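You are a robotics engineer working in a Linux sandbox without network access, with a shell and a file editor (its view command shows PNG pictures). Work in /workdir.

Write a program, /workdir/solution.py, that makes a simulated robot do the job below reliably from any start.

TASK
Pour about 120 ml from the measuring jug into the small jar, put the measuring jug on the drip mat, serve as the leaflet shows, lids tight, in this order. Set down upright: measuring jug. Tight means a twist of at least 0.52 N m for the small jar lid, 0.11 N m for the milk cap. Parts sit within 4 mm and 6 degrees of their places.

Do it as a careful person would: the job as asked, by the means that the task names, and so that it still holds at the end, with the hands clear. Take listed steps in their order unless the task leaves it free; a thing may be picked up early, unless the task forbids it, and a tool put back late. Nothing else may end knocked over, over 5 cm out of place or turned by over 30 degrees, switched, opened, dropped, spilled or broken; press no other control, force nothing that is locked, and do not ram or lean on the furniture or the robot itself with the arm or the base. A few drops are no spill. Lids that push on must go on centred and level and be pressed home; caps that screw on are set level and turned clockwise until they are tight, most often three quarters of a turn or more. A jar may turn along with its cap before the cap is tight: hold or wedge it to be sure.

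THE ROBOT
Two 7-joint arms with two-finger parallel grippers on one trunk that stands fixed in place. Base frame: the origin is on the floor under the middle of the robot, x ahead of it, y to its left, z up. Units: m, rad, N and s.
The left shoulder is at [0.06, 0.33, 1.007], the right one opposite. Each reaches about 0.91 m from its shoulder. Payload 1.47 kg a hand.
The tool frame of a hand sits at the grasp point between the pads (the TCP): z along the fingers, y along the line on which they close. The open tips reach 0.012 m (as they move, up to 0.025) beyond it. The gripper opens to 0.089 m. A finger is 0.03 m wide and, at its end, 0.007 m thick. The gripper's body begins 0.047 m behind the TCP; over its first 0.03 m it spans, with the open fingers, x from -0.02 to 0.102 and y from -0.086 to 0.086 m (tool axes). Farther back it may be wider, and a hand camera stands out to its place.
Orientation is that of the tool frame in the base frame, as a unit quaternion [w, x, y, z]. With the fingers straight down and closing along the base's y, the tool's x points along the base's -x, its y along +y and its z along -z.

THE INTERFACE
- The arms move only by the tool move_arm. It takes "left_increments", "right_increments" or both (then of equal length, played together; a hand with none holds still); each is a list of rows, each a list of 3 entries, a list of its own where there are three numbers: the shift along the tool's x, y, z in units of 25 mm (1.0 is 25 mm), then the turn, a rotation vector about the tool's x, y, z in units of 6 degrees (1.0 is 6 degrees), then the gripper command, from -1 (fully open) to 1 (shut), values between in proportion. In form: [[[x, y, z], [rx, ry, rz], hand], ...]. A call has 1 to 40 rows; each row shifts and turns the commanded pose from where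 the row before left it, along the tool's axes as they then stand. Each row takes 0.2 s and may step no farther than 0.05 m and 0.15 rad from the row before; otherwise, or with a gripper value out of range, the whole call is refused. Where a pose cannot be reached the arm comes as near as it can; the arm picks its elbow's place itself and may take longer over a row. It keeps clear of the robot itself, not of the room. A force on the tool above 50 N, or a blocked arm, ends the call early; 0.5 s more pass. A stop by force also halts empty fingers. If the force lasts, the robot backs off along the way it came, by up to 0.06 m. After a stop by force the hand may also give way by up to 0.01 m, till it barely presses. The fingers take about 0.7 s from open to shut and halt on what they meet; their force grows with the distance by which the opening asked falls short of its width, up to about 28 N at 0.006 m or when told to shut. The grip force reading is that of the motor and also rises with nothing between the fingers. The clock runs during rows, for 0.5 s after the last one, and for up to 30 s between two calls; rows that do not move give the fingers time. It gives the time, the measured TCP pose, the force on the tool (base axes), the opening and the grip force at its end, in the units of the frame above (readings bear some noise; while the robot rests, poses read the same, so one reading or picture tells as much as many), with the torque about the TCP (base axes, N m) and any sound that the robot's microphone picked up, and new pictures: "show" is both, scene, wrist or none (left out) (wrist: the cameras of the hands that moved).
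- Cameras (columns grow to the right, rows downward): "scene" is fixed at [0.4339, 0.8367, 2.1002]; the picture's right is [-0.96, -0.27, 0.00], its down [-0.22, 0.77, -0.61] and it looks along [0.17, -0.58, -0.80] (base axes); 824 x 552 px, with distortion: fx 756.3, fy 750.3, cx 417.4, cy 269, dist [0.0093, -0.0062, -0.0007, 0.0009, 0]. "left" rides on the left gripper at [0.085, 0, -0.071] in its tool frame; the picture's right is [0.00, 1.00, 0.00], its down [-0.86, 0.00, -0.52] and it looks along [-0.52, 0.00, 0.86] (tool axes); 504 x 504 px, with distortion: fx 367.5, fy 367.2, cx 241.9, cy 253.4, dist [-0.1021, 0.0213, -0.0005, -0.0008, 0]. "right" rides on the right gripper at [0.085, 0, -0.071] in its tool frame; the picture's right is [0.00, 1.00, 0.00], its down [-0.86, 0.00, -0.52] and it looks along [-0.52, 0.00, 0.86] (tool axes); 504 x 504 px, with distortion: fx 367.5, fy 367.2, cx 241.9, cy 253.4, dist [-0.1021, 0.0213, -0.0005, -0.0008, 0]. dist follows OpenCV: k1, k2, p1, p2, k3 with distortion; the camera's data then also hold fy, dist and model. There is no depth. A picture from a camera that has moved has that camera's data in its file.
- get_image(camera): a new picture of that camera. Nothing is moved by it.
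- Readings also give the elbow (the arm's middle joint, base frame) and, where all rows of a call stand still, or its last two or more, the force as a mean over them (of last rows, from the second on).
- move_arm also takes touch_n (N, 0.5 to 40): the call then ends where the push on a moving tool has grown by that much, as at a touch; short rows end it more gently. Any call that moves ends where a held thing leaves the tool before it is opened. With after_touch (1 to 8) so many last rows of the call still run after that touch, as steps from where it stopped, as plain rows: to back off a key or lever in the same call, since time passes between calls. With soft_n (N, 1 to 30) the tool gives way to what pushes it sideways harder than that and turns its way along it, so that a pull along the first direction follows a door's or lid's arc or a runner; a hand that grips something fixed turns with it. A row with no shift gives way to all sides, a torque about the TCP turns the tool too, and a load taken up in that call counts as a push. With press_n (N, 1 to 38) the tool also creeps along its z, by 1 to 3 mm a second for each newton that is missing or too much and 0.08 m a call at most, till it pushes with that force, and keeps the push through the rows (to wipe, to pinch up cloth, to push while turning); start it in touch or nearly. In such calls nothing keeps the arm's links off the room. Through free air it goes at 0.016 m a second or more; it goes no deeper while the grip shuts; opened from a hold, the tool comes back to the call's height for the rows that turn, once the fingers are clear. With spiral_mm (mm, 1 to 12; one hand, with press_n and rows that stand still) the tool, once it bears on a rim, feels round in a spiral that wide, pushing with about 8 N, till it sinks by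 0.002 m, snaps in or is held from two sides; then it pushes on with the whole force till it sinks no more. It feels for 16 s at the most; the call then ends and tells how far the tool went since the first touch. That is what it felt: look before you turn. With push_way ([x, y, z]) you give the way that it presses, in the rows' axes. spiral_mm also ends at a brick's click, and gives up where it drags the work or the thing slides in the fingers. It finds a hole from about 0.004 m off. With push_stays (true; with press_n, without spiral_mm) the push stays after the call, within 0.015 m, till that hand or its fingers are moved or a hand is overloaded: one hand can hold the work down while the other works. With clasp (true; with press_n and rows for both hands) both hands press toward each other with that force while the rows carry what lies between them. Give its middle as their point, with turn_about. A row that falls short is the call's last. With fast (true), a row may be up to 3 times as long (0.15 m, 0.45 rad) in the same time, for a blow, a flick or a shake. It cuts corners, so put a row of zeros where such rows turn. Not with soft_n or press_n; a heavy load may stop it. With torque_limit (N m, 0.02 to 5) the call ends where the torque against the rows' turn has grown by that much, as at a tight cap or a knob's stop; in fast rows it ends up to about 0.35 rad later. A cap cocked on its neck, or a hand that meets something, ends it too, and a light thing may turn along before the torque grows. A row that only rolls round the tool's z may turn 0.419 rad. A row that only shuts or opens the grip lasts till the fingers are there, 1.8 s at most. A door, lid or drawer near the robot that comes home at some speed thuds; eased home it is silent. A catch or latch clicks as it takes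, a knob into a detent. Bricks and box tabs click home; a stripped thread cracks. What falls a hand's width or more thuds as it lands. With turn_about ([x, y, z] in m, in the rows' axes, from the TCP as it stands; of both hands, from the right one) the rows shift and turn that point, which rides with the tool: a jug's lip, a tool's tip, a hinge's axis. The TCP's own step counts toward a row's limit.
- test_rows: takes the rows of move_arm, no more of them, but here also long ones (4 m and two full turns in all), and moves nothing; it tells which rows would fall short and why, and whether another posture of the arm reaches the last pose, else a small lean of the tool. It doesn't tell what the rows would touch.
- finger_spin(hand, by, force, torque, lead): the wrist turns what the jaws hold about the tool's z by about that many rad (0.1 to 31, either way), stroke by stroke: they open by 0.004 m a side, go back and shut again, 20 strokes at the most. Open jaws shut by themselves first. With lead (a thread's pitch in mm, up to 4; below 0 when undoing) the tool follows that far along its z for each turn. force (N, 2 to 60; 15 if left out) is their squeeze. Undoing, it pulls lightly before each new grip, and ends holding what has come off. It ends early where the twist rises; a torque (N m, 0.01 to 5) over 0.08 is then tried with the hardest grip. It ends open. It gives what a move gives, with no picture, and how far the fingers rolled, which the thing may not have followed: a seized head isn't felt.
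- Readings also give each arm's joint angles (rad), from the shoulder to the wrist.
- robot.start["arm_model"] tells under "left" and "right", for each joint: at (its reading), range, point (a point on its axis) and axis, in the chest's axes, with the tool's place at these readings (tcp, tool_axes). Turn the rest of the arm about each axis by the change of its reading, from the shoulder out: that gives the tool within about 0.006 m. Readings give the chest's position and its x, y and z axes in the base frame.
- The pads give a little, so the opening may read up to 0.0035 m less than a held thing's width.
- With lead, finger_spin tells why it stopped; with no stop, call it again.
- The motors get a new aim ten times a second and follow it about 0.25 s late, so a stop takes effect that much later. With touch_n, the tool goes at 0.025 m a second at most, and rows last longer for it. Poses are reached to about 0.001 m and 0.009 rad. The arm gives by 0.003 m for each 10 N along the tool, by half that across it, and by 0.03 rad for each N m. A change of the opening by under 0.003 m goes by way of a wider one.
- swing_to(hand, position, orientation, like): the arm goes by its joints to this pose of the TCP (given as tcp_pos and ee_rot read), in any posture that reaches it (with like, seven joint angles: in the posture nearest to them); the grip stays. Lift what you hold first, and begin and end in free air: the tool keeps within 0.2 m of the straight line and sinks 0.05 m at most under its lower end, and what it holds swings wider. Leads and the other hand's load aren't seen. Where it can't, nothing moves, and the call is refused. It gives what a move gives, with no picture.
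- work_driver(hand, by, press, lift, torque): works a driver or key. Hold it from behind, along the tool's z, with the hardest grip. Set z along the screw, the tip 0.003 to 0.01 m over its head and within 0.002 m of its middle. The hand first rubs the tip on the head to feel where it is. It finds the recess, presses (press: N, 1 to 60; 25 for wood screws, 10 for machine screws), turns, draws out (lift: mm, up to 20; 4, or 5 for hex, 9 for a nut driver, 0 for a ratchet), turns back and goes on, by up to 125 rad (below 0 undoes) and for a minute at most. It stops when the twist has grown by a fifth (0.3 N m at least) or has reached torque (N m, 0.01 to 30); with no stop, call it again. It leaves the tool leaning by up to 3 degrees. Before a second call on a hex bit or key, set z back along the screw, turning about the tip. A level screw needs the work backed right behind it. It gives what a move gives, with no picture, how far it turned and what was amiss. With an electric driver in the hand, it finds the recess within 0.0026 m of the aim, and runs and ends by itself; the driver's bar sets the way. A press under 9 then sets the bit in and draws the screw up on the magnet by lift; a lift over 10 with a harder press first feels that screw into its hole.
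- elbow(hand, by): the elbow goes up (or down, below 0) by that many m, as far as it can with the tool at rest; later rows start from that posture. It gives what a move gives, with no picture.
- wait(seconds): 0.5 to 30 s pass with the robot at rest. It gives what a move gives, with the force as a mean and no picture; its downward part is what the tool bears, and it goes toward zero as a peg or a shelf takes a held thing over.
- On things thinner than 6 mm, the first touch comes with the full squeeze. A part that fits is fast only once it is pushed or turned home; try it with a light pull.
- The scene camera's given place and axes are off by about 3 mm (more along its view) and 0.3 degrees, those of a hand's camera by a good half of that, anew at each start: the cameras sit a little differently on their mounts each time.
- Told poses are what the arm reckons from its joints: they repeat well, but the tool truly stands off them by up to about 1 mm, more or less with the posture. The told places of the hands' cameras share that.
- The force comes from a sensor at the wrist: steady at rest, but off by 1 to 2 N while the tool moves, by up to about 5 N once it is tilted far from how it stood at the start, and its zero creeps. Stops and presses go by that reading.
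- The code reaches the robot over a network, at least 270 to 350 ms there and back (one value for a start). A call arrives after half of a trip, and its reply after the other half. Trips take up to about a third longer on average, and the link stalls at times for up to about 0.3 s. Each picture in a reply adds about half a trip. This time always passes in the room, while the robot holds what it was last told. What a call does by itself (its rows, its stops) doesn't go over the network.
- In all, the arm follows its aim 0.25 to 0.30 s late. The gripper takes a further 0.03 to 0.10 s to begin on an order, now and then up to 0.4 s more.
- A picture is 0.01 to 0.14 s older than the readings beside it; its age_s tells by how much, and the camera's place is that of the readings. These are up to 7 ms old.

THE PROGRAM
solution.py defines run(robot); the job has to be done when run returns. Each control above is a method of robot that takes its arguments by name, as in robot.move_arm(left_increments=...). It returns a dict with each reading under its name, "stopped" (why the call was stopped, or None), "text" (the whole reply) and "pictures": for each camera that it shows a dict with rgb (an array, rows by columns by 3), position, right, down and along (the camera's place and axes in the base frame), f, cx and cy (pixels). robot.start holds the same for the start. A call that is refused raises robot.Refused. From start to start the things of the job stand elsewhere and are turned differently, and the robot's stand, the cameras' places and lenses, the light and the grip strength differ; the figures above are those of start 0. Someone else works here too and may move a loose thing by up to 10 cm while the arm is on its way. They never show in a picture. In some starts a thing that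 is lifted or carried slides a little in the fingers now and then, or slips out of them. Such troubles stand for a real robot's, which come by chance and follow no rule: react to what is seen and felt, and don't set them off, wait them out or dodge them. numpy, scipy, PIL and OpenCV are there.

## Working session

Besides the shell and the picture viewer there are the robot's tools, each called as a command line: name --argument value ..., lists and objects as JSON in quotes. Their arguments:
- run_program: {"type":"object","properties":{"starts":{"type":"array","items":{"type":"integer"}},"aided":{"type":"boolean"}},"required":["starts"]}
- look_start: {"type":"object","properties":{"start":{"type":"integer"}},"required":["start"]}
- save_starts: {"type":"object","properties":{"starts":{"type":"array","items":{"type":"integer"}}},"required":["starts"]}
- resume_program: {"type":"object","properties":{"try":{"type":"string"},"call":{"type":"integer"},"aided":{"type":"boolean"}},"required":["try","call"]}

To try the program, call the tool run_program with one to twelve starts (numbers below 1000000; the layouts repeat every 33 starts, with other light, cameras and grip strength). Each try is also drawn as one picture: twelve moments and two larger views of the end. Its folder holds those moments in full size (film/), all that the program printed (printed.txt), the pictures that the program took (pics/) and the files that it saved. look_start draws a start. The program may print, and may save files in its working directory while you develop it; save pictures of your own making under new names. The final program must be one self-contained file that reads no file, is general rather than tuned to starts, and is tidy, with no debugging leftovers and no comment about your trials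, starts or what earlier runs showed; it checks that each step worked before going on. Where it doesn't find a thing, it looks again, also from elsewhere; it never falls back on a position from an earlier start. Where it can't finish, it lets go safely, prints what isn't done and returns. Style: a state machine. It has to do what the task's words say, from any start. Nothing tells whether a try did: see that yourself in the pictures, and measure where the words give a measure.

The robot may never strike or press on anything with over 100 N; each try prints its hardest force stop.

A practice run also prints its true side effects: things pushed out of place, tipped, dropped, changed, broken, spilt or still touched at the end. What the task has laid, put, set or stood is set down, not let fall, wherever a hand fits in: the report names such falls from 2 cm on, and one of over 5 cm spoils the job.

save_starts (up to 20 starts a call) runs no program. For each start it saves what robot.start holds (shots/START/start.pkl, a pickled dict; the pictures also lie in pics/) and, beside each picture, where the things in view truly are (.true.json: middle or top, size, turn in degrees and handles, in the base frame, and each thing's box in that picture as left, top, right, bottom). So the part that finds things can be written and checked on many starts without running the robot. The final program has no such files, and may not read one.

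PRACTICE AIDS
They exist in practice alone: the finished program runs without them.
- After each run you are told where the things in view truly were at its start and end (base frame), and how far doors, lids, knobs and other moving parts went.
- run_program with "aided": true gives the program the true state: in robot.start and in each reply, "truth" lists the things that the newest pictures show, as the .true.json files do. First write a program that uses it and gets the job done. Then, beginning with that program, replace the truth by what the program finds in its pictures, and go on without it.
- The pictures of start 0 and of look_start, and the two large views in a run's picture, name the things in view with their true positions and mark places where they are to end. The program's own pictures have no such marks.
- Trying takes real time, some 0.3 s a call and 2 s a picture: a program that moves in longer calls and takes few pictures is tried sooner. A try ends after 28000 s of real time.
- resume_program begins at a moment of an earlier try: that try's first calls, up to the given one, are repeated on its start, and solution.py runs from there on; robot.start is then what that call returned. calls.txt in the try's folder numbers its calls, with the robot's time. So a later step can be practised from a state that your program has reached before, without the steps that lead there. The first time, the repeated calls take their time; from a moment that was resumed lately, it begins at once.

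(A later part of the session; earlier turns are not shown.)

```bash
cd /workdir && cat src/50_job.py
```

```text
# ------------------------------------------------------------------------------------------------ the job

PORTION = 120
SPOUT = np.array([-0.051, 0, 0.122])
# The spout's way while the jug tips: the tilt, how far it stays short of the jar's axis, its height over the rim.
POUR_PATH = np.array([(0, 0.045, 0.105), (30, 0.026, 0.05), (55, 0.011, 0.024), (70, 0.007, 0.016), (88, 0.006, 0.012)])
# Nothing runs out up to this tilt; later the jug gives so many ml for one more degree, at some tilts.
DRY_TILT = 42
YIELD = ((70, 74, 78, 84), (10, 7, 4.5, 3))
# The torques that the closures are given, well above those that count as tight.
LID_TORQUE, CAP_TORQUE, LEAST_CAP_TORQUE = 0.72, 0.155, 0.125
# The torque at which a closure is snug; if that comes before it has made the given angle, it is cocked.
THREADS = {LID: (0.12, 110), CAP: (0.08, 200)}
RETRIES = 6


def pouring(jar, heading, tilt):
    """The jug's pose when it is tipped toward heading over a jar that stands at a point."""
    short, height = (np.interp(tilt, POUR_PATH[:, 0], POUR_PATH[:, k]) for k in (1, 2))
    lip = frame(jar + (JAR.height + height) * Z - short * direction(heading), heading + 180)
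    return turned(lip, lip[:3, 1], -tilt) @ frame(-SPOUT)


class Job(Skills):
    """The state machine. Each state does one step, checks it, and names the next state."""

    def __init__(self, robot):
        super().__init__(robot)
        self.undone = ["pouring", "jug on the mat"] + [part.name for part in PARTS]
        self.doubts = []
        self.wound = Counter()
        self.poured, self.tilt = 0.0, 55.0

    def run(self):
        state, entries, setbacks = self.survey, Counter(), 0
        while state and entries[state] <= RETRIES:
            entries[state] += 1
            try:
                if setbacks:
                    self.recover(setbacks)
                state, setbacks = state(), 0
            except (Setback, self.robot.Refused) as setback:
                print(f"{state.__name__}: {setback}")
                setbacks += 1
                if isinstance(setback, Astray) and setback.thing not in self.doubts:
                    self.doubts.append(setback.thing)
        self.stand_down()
        print("Not done: " + ", ".join(self.undone) if self.undone else "The order is served.")

    def done(self, step):
        self.undone = [other for other in self.undone if other != step]

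    # Setbacks

    def free_hands(self):
        """Gets both hands clear; a thing that is still held stays in its hand."""
        for arm in self.arms:
            try:
                arm.check_grip()
            except Setback:
                arm.held.pose = frame(origin(arm.pose @ arm.hold) * (1, 1, 0) + COUNTER * Z)
                self.doubts.append(arm.held)
                arm.held = None
            if not arm.held and arm.opening == 0:
                arm.grip(min(arm.width + 0.02, OPEN))
        for arm in self.arms:
            arm.withdraw()

    def recover(self, setbacks):
        """Finds what is in doubt; when setbacks keep coming, looks over the whole counter again."""
        self.free_hands()
        if setbacks % 3 == 0 and not self.doubts and MAT.pose is not None:
            self.room.headroom = HEADROOM
            pictures = self.overview()
            for thing in (thing for thing in THINGS if thing.pose is not None):
                match = self.eyes.track(thing, pictures, thing.pose)
                if match.length > 100 and (match.quality < LIKELY or norm(origin(match.pose) - origin(thing.pose)) > 0.005):
                    self.doubts.append(thing)
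        while self.doubts:
            self.locate(self.doubts[0])
            self.doubts.pop(0)
        if self.room:
            self.room.headroom = 0.0

    def put_aside(self, arm):
        yaws = ALL_ROUND if arm.held in HANDLES else (0,)
        self.set_down(arm, [frame(spot, yaw) for spot in self.bare_spots(arm.held, origin(arm.pose), 8) for yaw in yaws
                            if self.has_room(arm.held, frame(spot, yaw))])

    def stand_down(self):
        """Puts down whatever is still held and takes the hands away."""
        for arm in self.arms if self.room else ():
            self.room.headroom = 0.0
            try:
                self.free_hands()
                if arm.held:
                    self.put_aside(arm)
                self.park(arm)
            except (Setback, self.robot.Refused) as setback:
                print(f"standing down: {setback}")

    def has_room(self, thing, pose):
        """Whether a vessel's handle would be clear of other things."""
        return thing not in HANDLES or distance_to(self.room.clutter(thing), apply(pose, (0.06, 0, 0.025))) > 0.025

    # Getting ready to pour

    def survey(self):
        """Finds the board, by which the room is known, and then everything else."""
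        eyes = self.eyes
        pictures = [eyes.shoot(arm) for arm in self.arms]
        if not self.room:
            board = eyes.find(BOARD, pictures + [eyes.shoot()])
            if not board:
                for arm in self.arms:
                    arm.move(shifted(arm.pose, (0.0, 0.04 * arm.model.side, 0.01)))
                raise Setback("the serving board is not in sight")
            BOARD.pose = board.pose
            self.room = eyes.room = Room(origin(BOARD.pose))
        self.room.headroom = HEADROOM
        pictures += self.overview()
        unsure = []
        for thing in (thing for thing in THINGS if thing not in (JAR, LID)):
            match = eyes.find(thing, pictures)
            if not match and thing is not COLLAR:
                pictures = pictures[:8] + self.overview(self.left.random.uniform(-60, 60))
                match = eyes.find(thing, pictures)
                if not match:
                    raise Setback(f"the {thing.name} is not in sight")
            thing.pose, thing.base = match and match.pose, HOLDER if thing in SOCKETS else None
            if thing is MAT:
                eyes.correct_aims(pictures, FLAT)
            if thing is not COLLAR and not (match.quality > SURE and match.handle_seen and thing.upright):
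                unsure.append(thing)
        for thing in sorted(unsure, key=lambda thing: thing.pose[1, 3]):
            self.locate(thing, glimpsed=True)
        self.room.headroom = 0.0
        return self.stage_jar

    def watched_pour(self, arm, spot, hold):
        """The best plan to tip the jug over a jar at a spot, with plans for the other hand to watch; or None."""
        strokes = [[pouring(spot, heading, tilt) @ inverse(hold) for tilt in POUR_PATH[:, 0]] for heading in ALL_ROUND]
        hand = np.concatenate([hand_balls([JUG_BY_HANDLE[0].width]), JUG.balls(hold)])
        for plan in arm.rate(strokes, hand, self.room.blocks(JUG, JAR, CLOSED_JAR), 0.0, self.resting(arm.other))[:5]:
            plan.views = self.view_plans(arm.other, spot + 0.055 * Z, 0.22, 20, None, plan.space(hand))
            if plan.views:
                return plan
        return None

    def stage_jar(self):
        """Stands the jar where two hands can open it and the jug can be tipped over it."""
        jar = CLOSED_JAR if CLOSED_JAR.pose is not None or self.holding(CLOSED_JAR) else JAR
        if self.holding(jar):
            self.put_aside(self.holding(jar))
        within = [(self.left.model.shoulder, 0.575), (self.right.model.shoulder, 0.86)]
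        found = []
        for number, spot in enumerate(self.room.free_spots(0.048, origin(jar.pose), within, jar)[:14]):
            targets = [frame(spot, yaw) for yaw in ALL_ROUND if self.has_room(jar, frame(spot, yaw))]
            pour = targets and self.watched_pour(self.left, spot, inverse(JUG_BY_HANDLE[1].tool))
            holds = pour and self.hold_plans(frame(spot, -90), 1, [yaw_of(target) for target in targets])
            for options, extra in (([frame(spot, holds[0].yaw)], 0), (targets, 2)) if holds else ():
                choices = self.choices(jar, GRASPS[jar], options)
                if choices:
                    found.append((pour.cost + holds[0].cost + choices[0].cost + extra, options, choices))
                    break
            found.sort(key=lambda option: option[0])
            if found and found[0][0] < 9 + 1.5 * number:
                break
        if not found:
            raise Setback("there is no room to open the jar")
        _, targets, choices = found[0]
        self.set_down(self.pick(jar, choices), targets)
        return self.open_jar if jar is CLOSED_JAR else self.take_jug

    def open_jar(self):
        """One hand holds the jar by its handle; the other undoes the lid until a light pull lifts it."""
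        if CLOSED_JAR.pose is None:
            return self.lay_lid_aside
        holder = self.hold_jar(1)
        twist = self.come_to_twist(CLOSED_JAR, 1, holder)
        arm, loosened = twist.arm, 0
        for _ in range(4 + int(500 / twist.sweep)):
            rise = min(loosened, 300) / 360 * 0.004
            twist.grip(rise + 0.0095 if loosened else 0.0)
            if loosened:
                twist.turn(twist.sweep, lead=0.003)
            else:
                twist.turn(min(twist.sweep, 80), pace=4)
            if twist.resistance < 0.3:
                loosened += twist.angle
            hold = inverse(arm.pose) @ frame(twist.centre + (rise - LID.height / 2) * Z)
            if loosened > 200 and not arm.probe(shifted(arm.pose, 0.012 * Z), step=0.002, touch_n=4)["stopped"]:
                JAR.pose, LID.pose, CLOSED_JAR.pose = CLOSED_JAR.pose, arm.pose @ hold, None
                self.lift(arm, LID, twist.grasp)
                holder.grip(JAR_BY_HANDLE[0].opening)
                holder.withdraw()
                self.sight(JAR, self.eyes.shoot(holder))
                return self.lay_lid_aside
        raise Astray(CLOSED_JAR, "its lid does not come off")

    def lay_lid_aside(self):
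        arm = self.holding(LID)
        if arm:
            self.park(arm.other)
            spots = self.room.free_spots(0.05, BOARD.middle + (-0.2, 0.15, 0), [(arm.model.shoulder, 0.63)])
            self.set_down(arm, [frame(spot) for spot in spots if norm(spot - origin(JAR.pose)) > 0.15][:3])
        return self.take_jug

    @staticmethod
    def on_mat():
        return [MAT.pose @ frame(MAT_FLOOR * Z, yaw) for yaw in ALL_ROUND]

    def jug_choices(self, targets, kinds=JUG_ANYHOW):
        return cheapest(choice for options in kinds for choice in self.choices(JUG, options, targets))

    def take_jug(self):
        """Takes the jug by its handle; if that points the wrong way, the jug is first stood elsewhere."""
        if self.holding(JUG):
            self.put_aside(self.holding(JUG))
        spot, choices = origin(JAR.pose), []
        for choice in self.jug_choices(self.on_mat(), (JUG_BY_HANDLE, JUG_ASKEW)):
            plan = len(choices) < 5 and self.watched_pour(choice.arm, spot, inverse(choice.grasp.tool))
            if plan:
                choice.cost += plan.cost
                choices.append(choice)
        if choices:
            self.pick(JUG, cheapest(choices))
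            return self.pour
        fit = [grasp for grasp in JUG_BY_HANDLE if self.watched_pour(self.left, spot, inverse(grasp.tool))]
        if not fit:
            return self.stage_jar
        spots = self.room.free_spots(0.055, origin(JUG.pose), [(self.left.model.shoulder, 0.85)], JUG)[:25]
        poses = [frame(spot, yaw) for spot in spots for yaw in ALL_ROUND if self.has_room(JUG, frame(spot, yaw))]
        targets = [plan.pose for plan in self.grasp_plans(self.left, poses, fit, self.room.blocks(JUG)) if plan.cost < 4]
        self.set_down(self.pick(JUG, self.jug_choices(targets)), targets)
        return self.take_jug

    # Pouring

    def pour(self):
        """Tips the jug little by little while the other hand's camera reads the level in the jar."""
        arm = self.holding(JUG)
        plan = arm and self.watched_pour(arm, origin(JAR.pose), arm.hold)
        if not plan:
            return self.take_jug
        self.park(arm.other)
        self.go(arm, [plan], "the jar")
        self.look_in_hand(arm)
        self.go(arm.other, plan.views, "watch the jar")
        arm.other.grip(OPEN)
        from_the_side = self.eyes.shoot(arm.other)
        self.sight(JAR, from_the_side)
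        backdrop = np.maximum(self.eyes.surfaces(from_the_side), 0) * (abs(FILLINGS - self.poured) > 10)

        def tipped(tilts):
            return [pouring(origin(JAR.pose), ALL_ROUND[plan.index], tilt) @ inverse(arm.hold) for tilt in tilts]

        def read_level(seconds, most):
            arm.call("wait", seconds=seconds)
            clarity = (self.eyes.surfaces(self.eyes.shoot(arm.other)) - backdrop) * (FILLINGS < most)
            if clarity.max() > 0.15:
                self.poured = FILLINGS[np.argmax(clarity)]
            elif self.poured > 30 or self.tilt > 73:
                raise Setback("the level in the jar cannot be seen")

        try:
            arm.move(*tipped([0, 30, DRY_TILT]), turn=0.07)
            self.look_in_hand(arm)
            arm.move(*tipped([DRY_TILT, 55, self.tilt]), step=0.008, turn=0.04)
            while self.poured < PORTION - 3 and self.tilt < POUR_PATH[-1, 0]:
                step = np.clip(0.8 * (PORTION - self.poured) / np.interp(self.tilt, *YIELD), 0.5, 4)
                self.tilt += step
                arm.move(*tipped([self.tilt]), turn=0.012)
                read_level(1.0 + 3.0 * (self.poured > 0), self.poured + 12 * step + 25)
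                if self.poured >= PORTION - 3:
                    read_level(5.0, self.poured + 10)
        finally:
            arm.move(*tipped([tilt for tilt in POUR_PATH[::-1, 0] if tilt <= lean_of(arm.pose @ arm.hold)]), turn=0.09)
        if abs(self.poured - PORTION) < 12:
            self.done("pouring")
        return self.put_jug_on_mat

    def jug_is_on_mat(self):
        return not self.holding(JUG) and norm(origin(JUG.pose) - origin(MAT.pose)) < 0.015

    def put_jug_on_mat(self):
        if not self.jug_is_on_mat():
            arm = self.holding(JUG) or self.pick(JUG, self.jug_choices(self.on_mat()))
            self.park(arm.other)
            self.set_down(arm, self.on_mat(), MAT)
            return self.put_jug_on_mat
        self.done("jug on the mat")
        return self.seat_jar if JAR.name in self.undone else self.inspect

    # Serving

    @staticmethod
    def in_place(part):
        base, place = PLACES[part]
        return part.pose is not None and lean_of(part.pose) < 6 and norm(
            (origin(part.pose) - origin(base.pose @ place)) * (1, 1, 0.4)) < 0.0045

    def seat(self, part):
        """Brings a part to its place and lets go of it there, unless it is there already."""
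        if not self.in_place(part):
            arm = self.holding(part) or self.fetch(part)
            self.park(arm.other)
            self.wound[part], arm.sounds = 0, ""
            self.insert(arm)
            self.release(arm, PLACES[part][0])
            if not self.in_place(part):
                raise Astray(part, "it does not sit in its place")

    def seat_jar(self):
        self.seat(JAR)
        return self.fit_lid

    def wind(self, lid):
        """Winds a closure down, pressing so that its vessel stays put, until it is snug; the hand keeps hold of it."""
        (base, place), (snug, least) = PLACES[lid], THREADS[lid]
        twist = self.come_to_twist(lid, -1)
        drop, stops = lid.pose[2, 3] - (base.pose @ place)[2, 3], 0
        while self.wound[lid] < 3.5 * least and not (stops and self.wound[lid] > least):
            if stops == 3:
                twist.turn(-twist.angle)
                for _ in range(int(self.wound.pop(lid) / twist.sweep) + 1):
                    twist.turn_back()
                raise Astray(lid, "it sits cocked")
            twist.grip(-min(self.wound[lid] / 360 * 0.003, drop))
            stops = stops + 1 if twist.turn(twist.sweep, press_n=12, torque_limit=snug) else 0
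            self.wound[lid] += twist.angle
        twist.home = -drop
        lid.pose = shifted(lid.pose, -drop * Z)
        return twist

    def fit_lid(self):
        if CLOSED_JAR.pose is None:
            self.seat(LID)
            twist = self.wind(LID)
            CLOSED_JAR.pose, CLOSED_JAR.base, JAR.pose, LID.pose = JAR.pose, BOARD, None, None
            twist.leave()
        return self.tighten_lid

    def tighten_lid(self):
        """One hand holds the jar by its handle while the other turns the lid until the wrist feels it tight."""
        self.examine(CLOSED_JAR)
        holder = self.hold_jar(-1)
        twist = self.come_to_twist(CLOSED_JAR, -1, holder)
        for _ in range(2 + int(300 / twist.sweep)):
            twist.grip()
            twist.turn(twist.sweep - 8, pace=2, torque_limit=0.8 * LID_TORQUE)
            while twist.resistance < LID_TORQUE and twist.angle < twist.sweep - 3:
                twist.turn(3, pace=1.5)
            if twist.resistance >= LID_TORQUE:
                twist.leave()
                holder.grip(JAR_BY_HANDLE[0].opening)
                holder.withdraw()
                self.done(LID.name)
                return self.face_handle
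        raise Astray(CLOSED_JAR, "its lid does not get tight")

    def face_handle(self):
        """Turns the jar until its handle points as in the leaflet."""
        self.seat(CLOSED_JAR)
        for _ in range(3):
            self.examine(CLOSED_JAR)
            yaw = yaw_of(BOARD.pose @ PLACES[JAR][1])
            if abs(wrap(yaw - yaw_of(CLOSED_JAR.pose))) < 2.5:
                self.done(JAR.name)
                return self.seat_bottle
            self.turn_jar(yaw)
        raise Setback("the jar's handle does not point the right way")

    def seat_bottle(self):
        self.seat(BOTTLE)
        self.done(BOTTLE.name)
        return self.fit_cap

    def fit_cap(self):
        """Screws the cap on; a firm push keeps the bottle from turning until the wrist feels the cap tight."""
        if CAP.name not in self.undone:
            return self.seat_vial
        self.seat(CAP)
        twist = self.wind(CAP)
        arm, reached = twist.arm, 0.0
        for share in 0.75, 0.8, 0.85, 0.9, 0.95, 1.0:
            twist.grip(twist.home)
            push, height, torques = min(share * float(arm.reading("grasp_force")), 36), arm.pose[2, 3], []
            while len(torques) < 3 and arm.pose[2, 3] > height - 0.004:
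                twist.turn(min(twist.sweep / 3, 15), pace=2.5, press_n=push, push_stays=True)
                torques.append(twist.resistance)
            if arm.pose[2, 3] > height - 0.004:
                reached = max(reached, np.mean(torques))
            arm.move(shifted(arm.pose, 0.0003 * push * Z), step=0.003)
            if reached > CAP_TORQUE:
                break
        twist.leave()
        self.sight(CAP, self.eyes.shoot(arm))
        if reached < LEAST_CAP_TORQUE:
            raise Setback(f"the milk cap took only {reached:.2f} N m")
        self.done(CAP.name)
        return self.seat_vial

    def seat_vial(self):
        self.seat(VIAL)
        self.done(VIAL.name)
        return self.fit_cork

    def fit_cork(self):
        """Sets the cork in the vial; if it is not heard to snap in, it is pressed home."""
        self.seat(CORK)
        if not any("snap" in arm.sounds or "click" in arm.sounds for arm in self.arms) and CORK.name in self.undone:
            self.press_cork()
        self.done(CORK.name)
        return self.seat_straw

    def press_cork(self):
        """Presses on the cork with the shut finger tips."""
        top = apply(CORK.pose, CORK.height * Z)
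        options = list(itertools.product(ALL_ROUND, (90, 80, 70)))
        tools = np.array([shifted(backed(tool_pose(top, heading, pitch), tip_reach(0)), 0.012 * np.cos(np.radians(pitch)) * Z)
                          for heading, pitch in options])
        for arm in sorted(self.arms, key=lambda arm: norm(origin(arm.pose) - top)):
            plans = arm.rate(np.stack([shifted(tools, HOVER * Z), shifted(tools, -0.01 * Z)], 1), hand_balls([0, 0.04]),
                             self.room.blocks(CORK, VIAL), [(90 - pitch) / 5 for _, pitch in options],
                             self.resting(arm.other))
            if plans:
                break
        self.park(arm.other)
        tool = tools[self.go(arm, plans, "the cork").index]
        arm.grip(0)
        arm.way_out = HOVER * Z
        arm.move(shifted(tool, 0.008 * Z))
        self.lower(arm, tool)
        arm.stay(8, press_n=28, push_way=(-arm.pose[2, :3]).tolist())
        arm.withdraw()
        arm.grip(0.05)
        CORK.pose = VIAL.pose @ PLACES[CORK][1]
        self.sight(CORK, self.eyes.shoot(arm))

    def seat_straw(self):
        self.seat(STRAW)
        self.done(STRAW.name)
        return self.seat_stirrer

    def seat_stirrer(self):
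        self.seat(STIRRER)
        self.done(STIRRER.name)
        return self.seat_tag

    def seat_tag(self):
        self.seat(TAG)
        self.done(TAG.name)
        return self.inspect

    def inspect(self):
        """Has a last look at the mat and the board, and goes back to whatever is no longer right."""
        picture = self.look_at(JUG.middle, 0.3, 58)
        for thing in MAT, JUG:
            self.sight(thing, picture)
        if not self.jug_is_on_mat():
            self.undone.append("jug on the mat")
            return self.put_jug_on_mat
        pictures = [self.look_at(BOARD.middle + 0.04 * Z, 0.34, 52, turn) for turn in (-30, 30)]
        self.sight(BOARD, *pictures)
        for part, state in ((CLOSED_JAR, self.face_handle), (BOTTLE, self.seat_bottle), (CAP, self.fit_cap),
                            (VIAL, self.seat_vial), (CORK, self.fit_cork), (STRAW, self.seat_straw),
                            (STIRRER, self.seat_stirrer), (TAG, self.seat_tag)):
            self.sight(part, *pictures)
            if not self.in_place(part):
                self.undone.append((JAR if part is CLOSED_JAR else part).name)
                return state
        return None


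def run(robot):
    Job(robot).run()
```

```bash
cd /workdir && cat src/42_eyes.py src/35_things.py
```

```text
# How far a part that does not stand may lean, the commonest case first.
LEANS = {BOTTLE: (90, 65, 45, 25), VIAL: (90, 65, 45, 25), CORK: (90, 65, 40), CAP: (25, 50, 90, 155), LID: (12, 28),
         STRAW: (90,), STIRRER: (90,), TAG: (90,)}


def camera_pose(data):
    pose = frame(data["position"])
    pose[:3, :3] = np.transpose([data["right"], data["down"], data["along"]])
    return pose


def floor_under(points, thing):
    """The height of what a thing would rest on at each point."""
    heights = np.full(points.shape[:-1], COUNTER)
    for flat, top in (MAT, MAT_FLOOR), (HOLDER, 0.008), (BOARD, BOARD.height):
        if thing not in FLAT and flat.pose is not None:
            heights[distance_to(flat.blocks()[:1], points * (1, 1, 0) + (COUNTER + 0.003) * Z) < 0] = COUNTER + top
    return heights


def stances(thing, foot, rarity):
    """Poses in which a thing can rest on a surface: standing (rarity 0), also fallen (1), also propped up (2)."""
    if thing in FLAT:
        return [frame(foot, turn - 90) for turn in spaced(45 if thing is MAT or rarity else 18, 0.35 / thing.extent)]
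    poses = [] if thing in SOCKETS else [frame(foot)]
    if thing in ((), (CORK,), (CORK, LID, CAP))[rarity]:
        poses.append(turned(frame(foot + thing.height * Z), X, 180))
    for lean in LEANS.get(thing, ())[:(0, 1, None)[rarity]]:
        sine, cosine = np.sin(np.radians(lean)), abs(np.cos(np.radians(lean)))
        middle = frame(Z * (thing.radius * sine + thing.height / 2 * cosine))
        poses += [frame(foot, yaw) @ turned(middle, X, lean) @ frame(-Z * thing.height / 2)
                  for yaw in np.arange(0, 360, min(0.5 / thing.extent, 20))]
    return poses


def berths(thing):
    """The poses that a thing has when it sits in its socket or in its place."""
    base, place = PLACES.get(thing, (None, None))
    poses = [HOLDER.pose @ SOCKETS[thing]] if thing in SOCKETS else []
    if base and base.pose is not None:
        poses += [shifted(base.pose @ place, rise * Z) for rise in {0.0, 0.8 * PROUD.get(thing, 0.0)}]
    return poses


class Eyes:
    """Takes pictures and finds things in them."""

    def __init__(self, robot, arms):
        self.robot, self.arms = robot, arms
        self.mounts = {arm: inverse(arm.pose) @ camera_pose(robot.start["pictures"][arm.name]) for arm in arms}
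        self.mount_errors = {arm: [] for arm in arms}
        self.counter_tones = {arm: [] for arm in arms + [None]}
        self.room = None

    def shoot(self, arm=None):
        """A new picture by a hand's camera, or by the scene camera."""
        name = arm.name if arm else "scene"
        if arm:
            arm.settle()
        return self.develop(self.robot.get_image(camera=name)["pictures"][name], arm)

    def develop(self, data, arm=None):
        picture = Picture(data, arm.pose @ self.mounts[arm] if arm else camera_pose(data), arm)
        if arm:
            self.correct_mount(arm, picture)
        outlines = [other.outline() for other in self.arms if other is not arm]
        picture.cover_balls(*(np.concatenate(part) for part in zip(*outlines)))
        if arm:
            picture.cover_fingers(arm.pose, arm.width)
        self.balance(picture, self.counter_tones[arm])
        return picture

    def correct_mount(self, arm, picture):
        """Where the open fingers appear tells how the camera sits on its mount."""
        errors = self.mount_errors[arm]
        if arm.width > OPEN - 0.0007 and len(errors) < 5:
            finder = Finder(FINGERS, [picture])
            guesses = [shifted(arm.pose, picture.axes[2] * depth) for depth in spaced(0.004, 0.002)]
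            guess = finder.scan(guesses, patch_of(0.006, 0.0007, *picture.axes[:2]))[0]
            match = finder.refine(guess, Freedom((3, 3, 3), (0.01, 0.01, 0.01)), arm.pose)
            if match.lines > 0.3:
                errors.append(origin(inverse(arm.pose) @ match.pose))
        if errors:
            picture.eye -= arm.pose[:3, :3] @ np.median(errors, 0)

    def correct_aims(self, pictures, things):
        """Turns the cameras on their mounts until all pictures agree on where some things are."""
        for reach in 8, 6, 4, 3, 2:
            normal = block_diag(np.eye(6) / np.radians(0.1) ** 2, *[RESTING.stiffness] * len(things))
            pull = np.zeros(len(normal))
            for number, thing in enumerate(things, 1):
                for outline in self.finder(thing, pictures).outlines(thing.pose):
                    misses, clarity = outline.misses(reach)
                    tool, first = outline.picture.tool, 3 * self.arms.index(outline.picture.arm)
                    rates = np.zeros((len(misses), len(normal)))
                    rates[:, first:first + 3] = -outline.rates(origin(tool))[:, 3:] @ tool[:3, :3]
                    rates[:, 6 * number:6 * number + 6] = outline.rates(thing.middle) * (1, 1, 0, 0, 0, 1)
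                    weighted = rates.T * clarity * outline.lengths / (30 + 30 * (2 * misses / reach) ** 2)
                    normal, pull = normal + weighted @ rates, pull + weighted @ misses
            turns, *steps = np.linalg.solve(normal, pull).reshape(-1, 2, 3)
            for thing, (shift, turn) in zip(things, steps):
                thing.move_to(shifted(turned(thing.pose, Z, np.degrees(turn[2]), thing.middle), shift))
            for arm, turn in zip(self.arms, turns):
                change = turned(frame(), turn, np.degrees(norm(turn)))
                self.mounts[arm] = change @ self.mounts[arm]
                for picture in (picture for picture in pictures if picture.arm is arm):
                    motion = picture.tool @ change @ inverse(picture.tool)
                    picture.axes, picture.eye = picture.axes @ motion[:3, :3].T, apply(motion, picture.eye)

    def balance(self, picture, known):
        """Colours are judged against that of the bare counter."""
        room = self.room or Room(WORKSPACE)
        points = room.grid(0.02, 0.02).reshape(-1, 3)
        points = points[picture.shows(points) & (distance_to(room.clutter(), points) > 0.02)]
        if len(points) > 100 or not known:
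            known.append(np.median(sample(picture.tones, picture.project(points)), 0))
        picture.counter_tone = np.median(known, 0)

    def finder(self, thing, pictures, look=None):
        poses = {other: other.pose for other in THINGS if other.pose is not None}
        poses.update({arm.held: arm.pose @ arm.hold for arm in self.arms if arm.held})
        return Finder(look or LOOKS[thing], pictures,
                      [(LOOKS[other], pose) for other, pose in poses.items() if other is not thing])

    def blobs(self, thing, pictures, near=None):
        """Points of the counter where the pictures show a thing's main colour, the clearest first."""
        room, step = self.room or Room(WORKSPACE), 0.004
        height, size_x, size_y, colour = LOOKS[thing].core
        points = room.grid(step, 0.0)
        points[..., 2] = floor_under(points, thing) + height * MM
        distances = 0 if near is None else norm((points - near)[..., :2])
        background = np.zeros(points.shape) + BARE
        for flat in (BOARD, HOLDER) if thing not in FLAT else ():
            background[distance_to(flat.blocks(), points * (1, 1, 0) + COUNTER * Z) < 0.025] = LOOKS[flat].core[3]
        votes, count = np.zeros(points.shape[:2]), 0.5
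        for picture in pictures:
            shown = picture.shows(points) & (distances < STRAY + thing.extent + 0.02)
            votes[shown] += distinctness(picture.colours(points[shown]), colour, background[shown])
            count = count + shown
        size = np.array([size_y, size_x]) * MM / step
        inner, outer = (cv2.blur(votes / count, np.ceil(span).astype(int).tolist()) for span in (size, size + 6))
        score = (inner - 0.8 * outer) * (distances < STRAY)
        if self.room:
            score *= 0.25 + distance_to(room.fixed, points) / 0.16
            score[:5] = score[distance_to(room.clutter(thing, *FLAT), points) < 0] = 0
        found, least = [], max(0.15 * score.max(), 0.02)
        while len(found) < 8 and score.max() > least:
            found.append(points.reshape(-1, 3)[np.argmax(score)])
            score[norm(points - found[-1]) < 0.035] = 0
        return found

    def leads(self, thing, pictures, near):
        """Where to look for a thing and in how rare a stance: by its colour first, then where colour does not tell."""
        blobs = self.blobs(thing, pictures, near) if LOOKS[thing].core else []
        if near is not None:
            around = sorted(near + patch_of(STRAY, 0.04), key=lambda point: norm(point - near))
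            return [(2, point) for point in blobs[:3]] + [(0, point) for point in around if thing not in FLAT]
        if thing in FLAT:
            return [(0, point) for point in blobs[:3]] + [(1, point) for point in blobs[:1]]
        along_holder = [apply(HOLDER.pose, (x, y, 0.03)) for x in spaced(0.21, 0.035) for y in (-0.02, 0.02)]
        return [(0, point) for point in blobs] + [(1, point) for point in blobs[:4]] + [
            (0, point) for point in along_holder]

    def find(self, thing, pictures, near=None):
        """Searches the counter, or more thoroughly the part of it round a point; returns the best match or None."""
        matches = [self.settle_on(thing, pictures, pose) for pose in berths(thing)]
        shifts = patch_of(0.04, 0.004) if thing.extent > 0.075 else patch_of(0.012 + thing.extent / 2.5, 0.003)
        for rarity, point in self.leads(thing, pictures, near):
            if matches and max(match.quality for match in matches) > CERTAIN:
                break
            views = sorted((picture for picture in pictures if picture.shows(point + patch_of(0.02, 0.02)).any()),
                           key=lambda picture: norm(picture.eye - point) / picture.focal[0])
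            finder = self.finder(thing, pictures if thing in FLAT else views[:3])
            for floor in np.unique(floor_under(point + patch_of(0.012, 0.012), thing)):
                poses = stances(thing, np.append(point[:2], floor), rarity)
                for pose in finder.scan(poses[:1], shifts) + finder.scan(poses[1:], shifts)[:4]:
                    propped = 4 < round(lean_of(pose)) % 90
                    match = finder.refine(pose, LEANING if propped else RESTING)
                    if not propped or 10 < lean_of(match.pose) % 90 < 82:
                        matches.append(self.finder(thing, pictures).match(match.pose))
        best = max((match for match in matches if match.quality > LIKELY and self.has_room(thing, match.pose)),
                   key=lambda match: match.evidence, default=None)
        if best and thing in HANDLES:
            self.turn_to_handle(thing, best, pictures, 180, 0)
        return best

    def has_room(self, thing, pose):
        """Whether a thing could have a pose without being inside another one."""
        if thing in FLAT or lean_of(pose) < 4:
            return True
        middle = apply(pose, Z * thing.height / 2)
        return middle[2] > COUNTER and distance_to(self.room.clutter(thing), middle) > 0

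    def settle_on(self, thing, pictures, pose):
        """The best match of a thing's body close to a pose."""
        finder = self.finder(thing, pictures)
        match = finder.refine(pose)
        guess = finder.scan([pose], patch_of(0.012, 0.0015))[0]
        if norm(origin(guess) - origin(match.pose)) > 0.0015:
            match = max(match, finder.refine(guess), key=lambda option: option.quality)
        return match

    def track(self, thing, pictures, pose):
        """The best match of a thing that is believed to have a pose."""
        if thing in SOCKETS and thing.base is BOARD:
            return self.finder(thing, pictures).refine(pose, Freedom((0.5, 0.5, 0.3), (3, 3, 1), pivot=origin(pose)),
                                                       reaches=(12, 8, 5, 3, 2))
        match = self.settle_on(thing, pictures, pose)
        if thing in HANDLES:
            match.pose = frame(origin(match.pose), yaw_of(pose))
            self.turn_to_handle(thing, match, pictures, 15, HANDLE_SEEN)
        ray, shift = unit(origin(pose) + thing.height / 2 * Z - pictures[0].eye), origin(match.pose) - origin(pose)
        if len(pictures) == 1 and norm(shift) < 0.01:
            # One view from low down tells little about the distance.
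            away = direction(heading_of(ray))
            match.pose = shifted(match.pose, min(2 * ray[2] ** 2 - 1, 0) * (shift @ away) * away)
        return match

    def turn_to_handle(self, thing, match, pictures, reach, trust):
        """Turns a match so that its handle is where the pictures show it; trust favours the present way."""
        handle, vessel = HANDLES[thing]
        finder = self.finder(thing, [view for view in pictures if view.shows(origin(match.pose) + 0.06 * Z)], handle)
        yaws = spaced(reach, 1.0 + reach / 360)
        scores = trust * np.exp(-(yaws / 10) ** 2)
        for i, yaw in enumerate(yaws):
            for outline in finder.outlines(match.pose @ frame(yaw=yaw)):
                points = outline.points[:, None]
                rays = points + unit(points - outline.picture.eye) * spaced(0.12, 0.005)[:, None]
                clear = ~vessel.contains(apply(inverse(match.pose), rays), 0.0).any(1)
                merit = outline.sharpness() - 0.1 if thing is JUG else outline.glassiness() - 0.03
                scores[i] += merit[clear] @ outline.lengths[clear]
        best = yaws[np.argmax(scores)]
        match.pose = match.pose @ frame(yaw=best)
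        match.handle_seen = scores.max() > HANDLE_SEEN + 1.3 * scores[abs(wrap(yaws - best)) > 15].max(initial=0)

    def in_hand(self, arm, picture):
        """The pose of the held thing in the tool frame; it may have slid or swung between the pads."""
        finder, tool = self.finder(arm.held, [picture]), arm.pose
        expected, pads = tool @ arm.hold, apply(tool, 0.01 * Z)
        match = finder.refine(expected, Freedom((1.5, 0.7, 0.7), (0.7, 1.5, 0.7), tool[:3, :3], pads))
        for reach, swings, swivels in (0.012, spaced(18, 2), [0]), (0.02, spaced(39, 3), spaced(21 * (arm.held is JUG), 3)):
            guesses = [turned(turned(expected, expected[:3, 2], swivel, pads), tool[:3, 1], swing, pads)
                       for swing, swivel in itertools.product(swings, swivels)]
            guess = finder.scan(guesses, patch_of(reach, reach / 8, tool[:3, 0], tool[:3, 2]))[0]
            slid = finder.refine(guess, Freedom((5, 0.7, 5), (2, 5, 2), tool[:3, :3], pads))
            if slid.lines > max(match.lines + 0.07, LIKELY):
                match = slid
            if match.lines > 0.47:
                break
        return inverse(tool) @ match.pose

    @staticmethod
    def surfaces(picture):
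        """For each of FILLINGS, how clearly a picture from the side shows the surface of a dark drink in the jar."""
        far_side = 0.031 * direction(heading_of(JAR.middle - picture.eye) + spaced(55, 2.5))
        points = origin(JAR.pose) + far_side + (JAR_FLOOR + FILLINGS[:, None, None] / JAR_ML_PER_M) * Z
        above, below = (picture.colours(points + rise * Z)[..., 2] for rise in (0.0015, -0.0015))
        shown = picture.shows(points + 0.002 * Z) & picture.shows(points - 0.002 * Z)
        return np.convolve(np.percentile((above - below) * shown, 45, axis=1), np.ones(7) / 7, "same")

# --------------------------------------------------------------------------------------------- the things

MM = 0.001
ALL_ROUND = tuple(range(0, 360, 15))


class Grasp:
    """A way to hold a thing: the tool's pose in the thing's frame, and the thing's width between the pads."""

    def __init__(self, tool, width, opening, cost):
        self.tool, self.width, self.opening, self.cost = tool, width, opening, cost


def grasps(point, width, beyond, pitches, best, headings=(0,), cost=0.0, slack=14):
    """Grasps of a point (mm) that lies beyond the TCP by so much; the nearer the best pitch, the better."""
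    return [Grasp(backed(tool_pose(np.array(point) * MM, heading, pitch), beyond * MM), width * MM,
                  min((width + slack) * MM, OPEN), cost + abs(pitch - best) / 40)
            for heading in headings for pitch in pitches]


def spaced(reach, step):
    """Even steps from -reach to reach."""
    return np.linspace(-reach, reach, 1 + int(np.ceil(2 * reach / step - 1e-9))) if reach > 0 else np.zeros(1)


def drum(radius, low, high):
    return post((0, 0), radius * MM, low * MM, high * MM)


def slab(left, right, half_width, low, high):
    return block(((left + right) / 2 * MM, 0), (right - left) / 2 * MM, half_width * MM, low * MM, high * MM)


class Thing:
    """A thing on the counter. Its frame sits in the middle of its foot, with z upward and x toward its handle."""

    def __init__(self, name, bulk, turns=(0,)):
        self.name, self.bulk, self.turns = name, bulk, turns
        self.height = max(part[5] for part in bulk)
        self.radius = max(part[3] for part in bulk)
        self.extent = max(norm(np.array([abs(part[0]) + part[2], part[3], self.height / 2])) for part in bulk)
        self.pose = self.base = None

    def move_to(self, pose):
        """Gives the thing a new pose; what sits in it or on it goes along."""
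        for rider in THINGS:
            if rider.base is self and rider.pose is not None:
                rider.move_to(pose @ inverse(self.pose) @ rider.pose)
        self.pose = pose

    @property
    def middle(self):
        return apply(self.pose, Z * self.height / 2)

    @property
    def upright(self):
        return lean_of(self.pose) < 4

    def has_pose(self, pose):
        """Whether a pose is much the same as the thing's."""
        turn = turn_between(self.pose, pose) if len(self.turns) == 1 else self.pose[:3, 2] - pose[:3, 2]
        return norm(origin(pose) - origin(self.pose)) < 0.004 and norm(turn) < 0.1

    def alike(self, poses):
        """All poses in which the thing is placed just as in one of these."""
        return [pose @ frame(yaw=turn) for pose in poses for turn in self.turns]

    def blocks(self, pose=None):
        """The thing as obstacles."""
        pose = self.pose if pose is None else pose
        if lean_of(pose) < 4:
            return [block(apply(pose, (x, y, 0)), half_x, half_y, pose[2, 3] + low, pose[2, 3] + high, yaw_of(pose), r)
                    for x, y, half_x, half_y, low, high, _, r in self.bulk]
        level, blocks = frame(yaw=heading_of(pose[:3, 2])), []
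        for x, _, half_x, half_y, low, high, _, _ in self.bulk:
            centre = apply(pose, (x, 0, (low + high) / 2))
            a, b, c = abs((level.T @ pose)[:3, :3]) @ (half_x, half_y, (high - low) / 2)
            blocks.append(block(centre, a, b, centre[2] - c, centre[2] + c, yaw_of(level)))
        return blocks

    def balls(self, pose):
        """Balls (x, y, z, radius, softness) that cover the thing."""
        balls = []
        for x, _, half_x, half_y, low, high, _, rounding in self.bulk:
            size = np.clip(half_y, 0.01, min(0.02, max(high - low, 0.01)))
            if rounding > size:
                plan = (rounding - size) * direction(np.arange(0, 360, 45))
            else:
                plan = np.outer(x + spaced(half_x - size, 2 * size), X)
            for point, z in itertools.product(plan, (low + high) / 2 + spaced((high - low - size) / 2, 1.5 * size)):
                balls.append((*apply(pose, point + z * Z), 1.15 * size + 0.002, 0.008))
        return np.array(balls)


BOARD = Thing("serving board", [slab(-150, 150, 58, 0, 26)])
HOLDER = Thing("garnish holder", [slab(-220, 220, 32, 0, 8), slab(150, 218, 17, 0, 30), slab(51, 113, 10, 0, 18)])
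MAT = Thing("drip mat", [slab(-55, 55, 55, 0, 7)])
JUG = Thing("measuring jug", [drum(38, 0, 55), drum(45, 55, 122), slab(-52, -40, 10, 105, 122),
                              slab(42, 75, 6, 33, 118)])
JAR = Thing("small jar", [drum(32, 0, 102), slab(32, 63, 6, 17, 81)])
CLOSED_JAR = Thing("closed jar", [drum(32, 0, 105), slab(32, 63, 6, 17, 81)])
LID = Thing("jar lid", [drum(32, 0, 14)], ALL_ROUND)
BOTTLE = Thing("milk bottle", [drum(20, 0, 56), drum(13, 56, 74)], ALL_ROUND)
CAP = Thing("milk cap", [drum(17, 0, 14)], ALL_ROUND)
VIAL = Thing("syrup vial", [drum(14, 0, 62)], ALL_ROUND)
CORK = Thing("cork", [drum(8, 0, 9), drum(12, 9, 21)], ALL_ROUND)
STRAW = Thing("straw", [drum(6, 0, 160)], ALL_ROUND)
STIRRER = Thing("stirrer", [drum(4, 0, 130), drum(7, 130, 150)], ALL_ROUND)
TAG = Thing("order tag", [slab(-25, 25, 2.5, 0, 46)])
COLLAR = Thing("pump collar", [drum(19, 0, 18)], ALL_ROUND)
THINGS = [BOARD, HOLDER, MAT, JUG, CLOSED_JAR, JAR, LID, STRAW, STIRRER, TAG, COLLAR, VIAL, CAP, BOTTLE, CORK]
FLAT = (BOARD, HOLDER, MAT)
MAT_FLOOR = 0.004

# Where the leaflet shows each part: in or on which thing, and its pose in that thing's frame.
PLACES = {thing: (base, frame(np.array(position) * MM, yaw)) for thing, base, position, yaw in [
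    (JAR, BOARD, (-90, 0, 14), 180), (LID, JAR, (0, 0, 91), 0), (BOTTLE, BOARD, (4.7, 15.6, 12), 0),
    (CAP, BOTTLE, (0, 0, 63), 0), (VIAL, BOARD, (65.7, 20, 12), 0), (CORK, VIAL, (0, 0, 52.7), 0),
    (STRAW, BOARD, (122, 34, 4), 0), (STIRRER, BOARD, (122, -20, 4), 0), (TAG, BOARD, (40, -40.3, 14), 0)]}
PARTS = list(PLACES)
PLACES[CLOSED_JAR] = PLACES[JAR]
# Where the garnish waits in its holder.
SOCKETS = {TAG: frame((0.082, 0, 0.008)), STRAW: frame((0.164, 0, 0.008)), STIRRER: frame((0.204, 0, 0.008))}
# How much higher a closure rests before it is screwed or pressed home.
PROUD = {LID: 0.005, CAP: 0.005, CORK: 0.002}

STEEP = (90, 75, 105, 60, 120)
GRASPS = {
    JAR: grasps((0, 0, 95), 57, 13, (90, 75, 60), 90, ALL_ROUND),
    CLOSED_JAR: grasps((0, 0, 98), 64, 10, STEEP, 90, ALL_ROUND),
    LID: grasps((0, 0, 7), 64, 14.5, (90,), 90) + grasps((0, 0, 10), 64, 16, (80, 100, 70, 110), 90, cost=1),
    BOTTLE: grasps((0, 0, 44), 40, 10, STEEP + (45, 130), 85),
    CAP: grasps((0, 0, 7), 34, 19, (90,), 90) + grasps((0, 0, 10), 34, 21, (80, 100, 70, 110), 90, cost=1),
    VIAL: grasps((0, 0, 40), 28, 14, STEEP + (45, 130), 85),
    CORK: grasps((0, 0, 15), 24, 20, STEEP, 90),
    STRAW: grasps((0, 0, 145), 12, 6, STEEP + (45, 135, 30), 80),
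    STIRRER: grasps((0, 0, 140), 14, 8, STEEP + (45, 135, 30), 80),
    TAG: grasps((0, 0, 35), 5, 14, STEEP + (45, 135), 90, (0, 180))}
# Grasps of a part that lies or leans, from deep to shallow, and of one that stands on its head.
SLANTED = (45, 135, 30, 150, 60, 120)
FALLEN = {part: [grasp for rank, beyond in enumerate(depths)
                 for grasp in grasps((0, 0, z), width, beyond, pitches, 90, headings, cost=1.5 * rank)]
          for part, z, width, depths, pitches, headings in [
              (BOTTLE, 30, 40, (8, 13, 18, 22), SLANTED + (90,), (0,)),
              (VIAL, 28, 28, (14, 18, 22, 26), SLANTED + (90,), (0,)), (CORK, 12, 24, (25, 27, 29), SLANTED, (0,)),
              (CAP, 7, 34, (19, 21, 23), (90, 75, 105), (0,)), (LID, 7, 64, (14.5, 17, 19), (90, 80, 100), (0,)),
              (STRAW, 110, 12, (27, 29, 31, 33), SLANTED[:4], (0,)), (STIRRER, 133, 14, (26, 28, 30, 32), SLANTED[:4], (0,)),
              (TAG, 28, 50, (30, 32, 34, 36), SLANTED[:4], (90, 270))]}
FALLEN[CAP] += grasps((0, 0, 14.5), 34, 19, (45, 135), 90, cost=4)
FALLEN[LID] += grasps((0, 0, 19.5), 64, 7.5, (45, 135), 90, cost=4)
FLIPPED = {CORK: grasps((0, 0, 5), 24, 17.5, (-45, -135), -90), CAP: grasps((0, 0, -1.5), 34, 17.5, (-45, -135), -90),
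           LID: grasps((0, 0, -5.5), 64, 7.5, (-45, -135), -90)}
JAR_BY_HANDLE = (grasps((55, 0, 64), 11, 10, (15, 22, 30), 22, (180,), slack=30)
                 + grasps((55, 0, 64), 11, 10, (135, 145, 155), 150, slack=30))
JUG_BY_HANDLE = (grasps((69, 0, 80), 10, 10, (20, 35), 35, (180,), slack=24)
                 + grasps((68, 0, 95), 10, 10, (50, 65), 35, (180,), slack=24)
                 + grasps((67, 0, 103), 10, 8, (80, 95), 35, (180,), slack=24))
JUG_ASKEW = [grasp for skew in (15, 30, 45, 60, 75) for grasp in
             grasps((69, 0, 74), 10, 13, (15, 25, 40), 30, (180 - skew, 180 + skew), cost=skew / 25, slack=18)]
JUG_BY_BODY = grasps((0, 0, 68), 78, 8, (15, 25), 20, range(-60, 61, 15), cost=1.5)
JUG_ANYHOW = (JUG_BY_HANDLE, JUG_ASKEW, JUG_BY_BODY)
TWISTS = {LID: grasps((0, 0, 7), 64, 5, (90,), 90) + grasps((0, 0, 7), 64, 6, (80, 70, 60), 90, cost=2)
          + grasps((0, 0, 11), 64, 5, (45, 30), 90, cost=2),
          CAP: grasps((0, 0, 7), 34, 13, (90,), 90) + grasps((0, 0, 7), 34, 14, (80, 70, 60), 90, cost=2)}

# The fixed things round the board, as offsets from its middle: x from and to, y from and to, and the top's height.
FURNITURE = [
    (0.02, 0.45, -0.605, -0.30, 0.9, 1.012), (0.08, 0.45, -0.56, -0.335, 1.0, 1.18), (0.3, 0.5, -0.6, -0.3, 1.0, 1.26),
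    (-0.02, 0.1, -0.525, -0.37, 1.115, 1.155), (0.0, 0.02, -0.375, -0.325, 0.94, 0.99),
    (0.115, 0.38, 0.26, 0.48, 0.9, 1.1), (0.09, 0.40, 0.26, 0.48, 1.1, 1.40), (0.325, 0.5, -0.19, 0.19, 0.9, 1.2),
    (0.45, 1.0, -2.0, 2.0, 0.9, 2.0), (-0.07, 0.45, 0.55, 1.2, 0.9, 1.03), (0.15, 0.45, 0.5, 1.2, 0.9, 1.22),
    (-0.1, 0.45, -1.0, -0.6, 0.9, 0.94)]
COUNTER_EDGE = -0.295
WORKSPACE = (0.65, 0.1)
TRUNK = [post((-0.105, 0), 0.04, 0.7, 2.0), block((0, 0), 0.2, 0.45, 0.6, 0.74)]


class Room:
    """What the arms have to keep clear of. While things are unaccounted for, they leave headroom over the counter."""

    def __init__(self, centre):
        self.centre = np.array([centre[0], centre[1], COUNTER])
        self.headroom = 0.0
        self.fixed = TRUNK + [block(self.centre + ((x0 + x1) / 2, (y0 + y1) / 2, 0), (x1 - x0) / 2, (y1 - y0) / 2,
                                    low, high) for x0, x1, y0, y1, low, high in FURNITURE]

    def clutter(self, *but):
        return self.fixed + [part for thing in THINGS if thing.pose is not None and thing not in but
                             for part in thing.blocks()]

    def blocks(self, *but):
        return [block(self.centre + (COUNTER_EDGE + 1) * X, 1, 2, 0, COUNTER + self.headroom)] + self.clutter(*but)

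    def grid(self, step, margin):
        """Points all over the part of the counter where the work is done."""
        x, y = np.meshgrid(np.arange(COUNTER_EDGE + margin, 0.33, step), np.arange(-0.62, 0.55, step), indexing="ij")
        return self.centre + np.stack([x, y, 0 * x], -1)

    def free_spots(self, clearance, near, within, *but):
        """Bare spots of the counter within reach of some points, well apart; roomy ones near a point come first."""
        spots = self.grid(0.01, 0.055).reshape(-1, 3)
        for point, reach in within:
            spots = spots[norm(spots[:, :2] - point[:2]) < reach]
        room = np.minimum(distance_to(self.clutter(*but), spots, 0.2) - clearance, 0.04)
        order = np.argsort(norm(spots - near) - 4 * room)
        spots = spots[order[room[order] > 0]]
        chosen = []
        while len(spots):
            chosen.append(spots[0])
            spots = spots[norm(spots - spots[0]) > 0.045]
        return chosen
```

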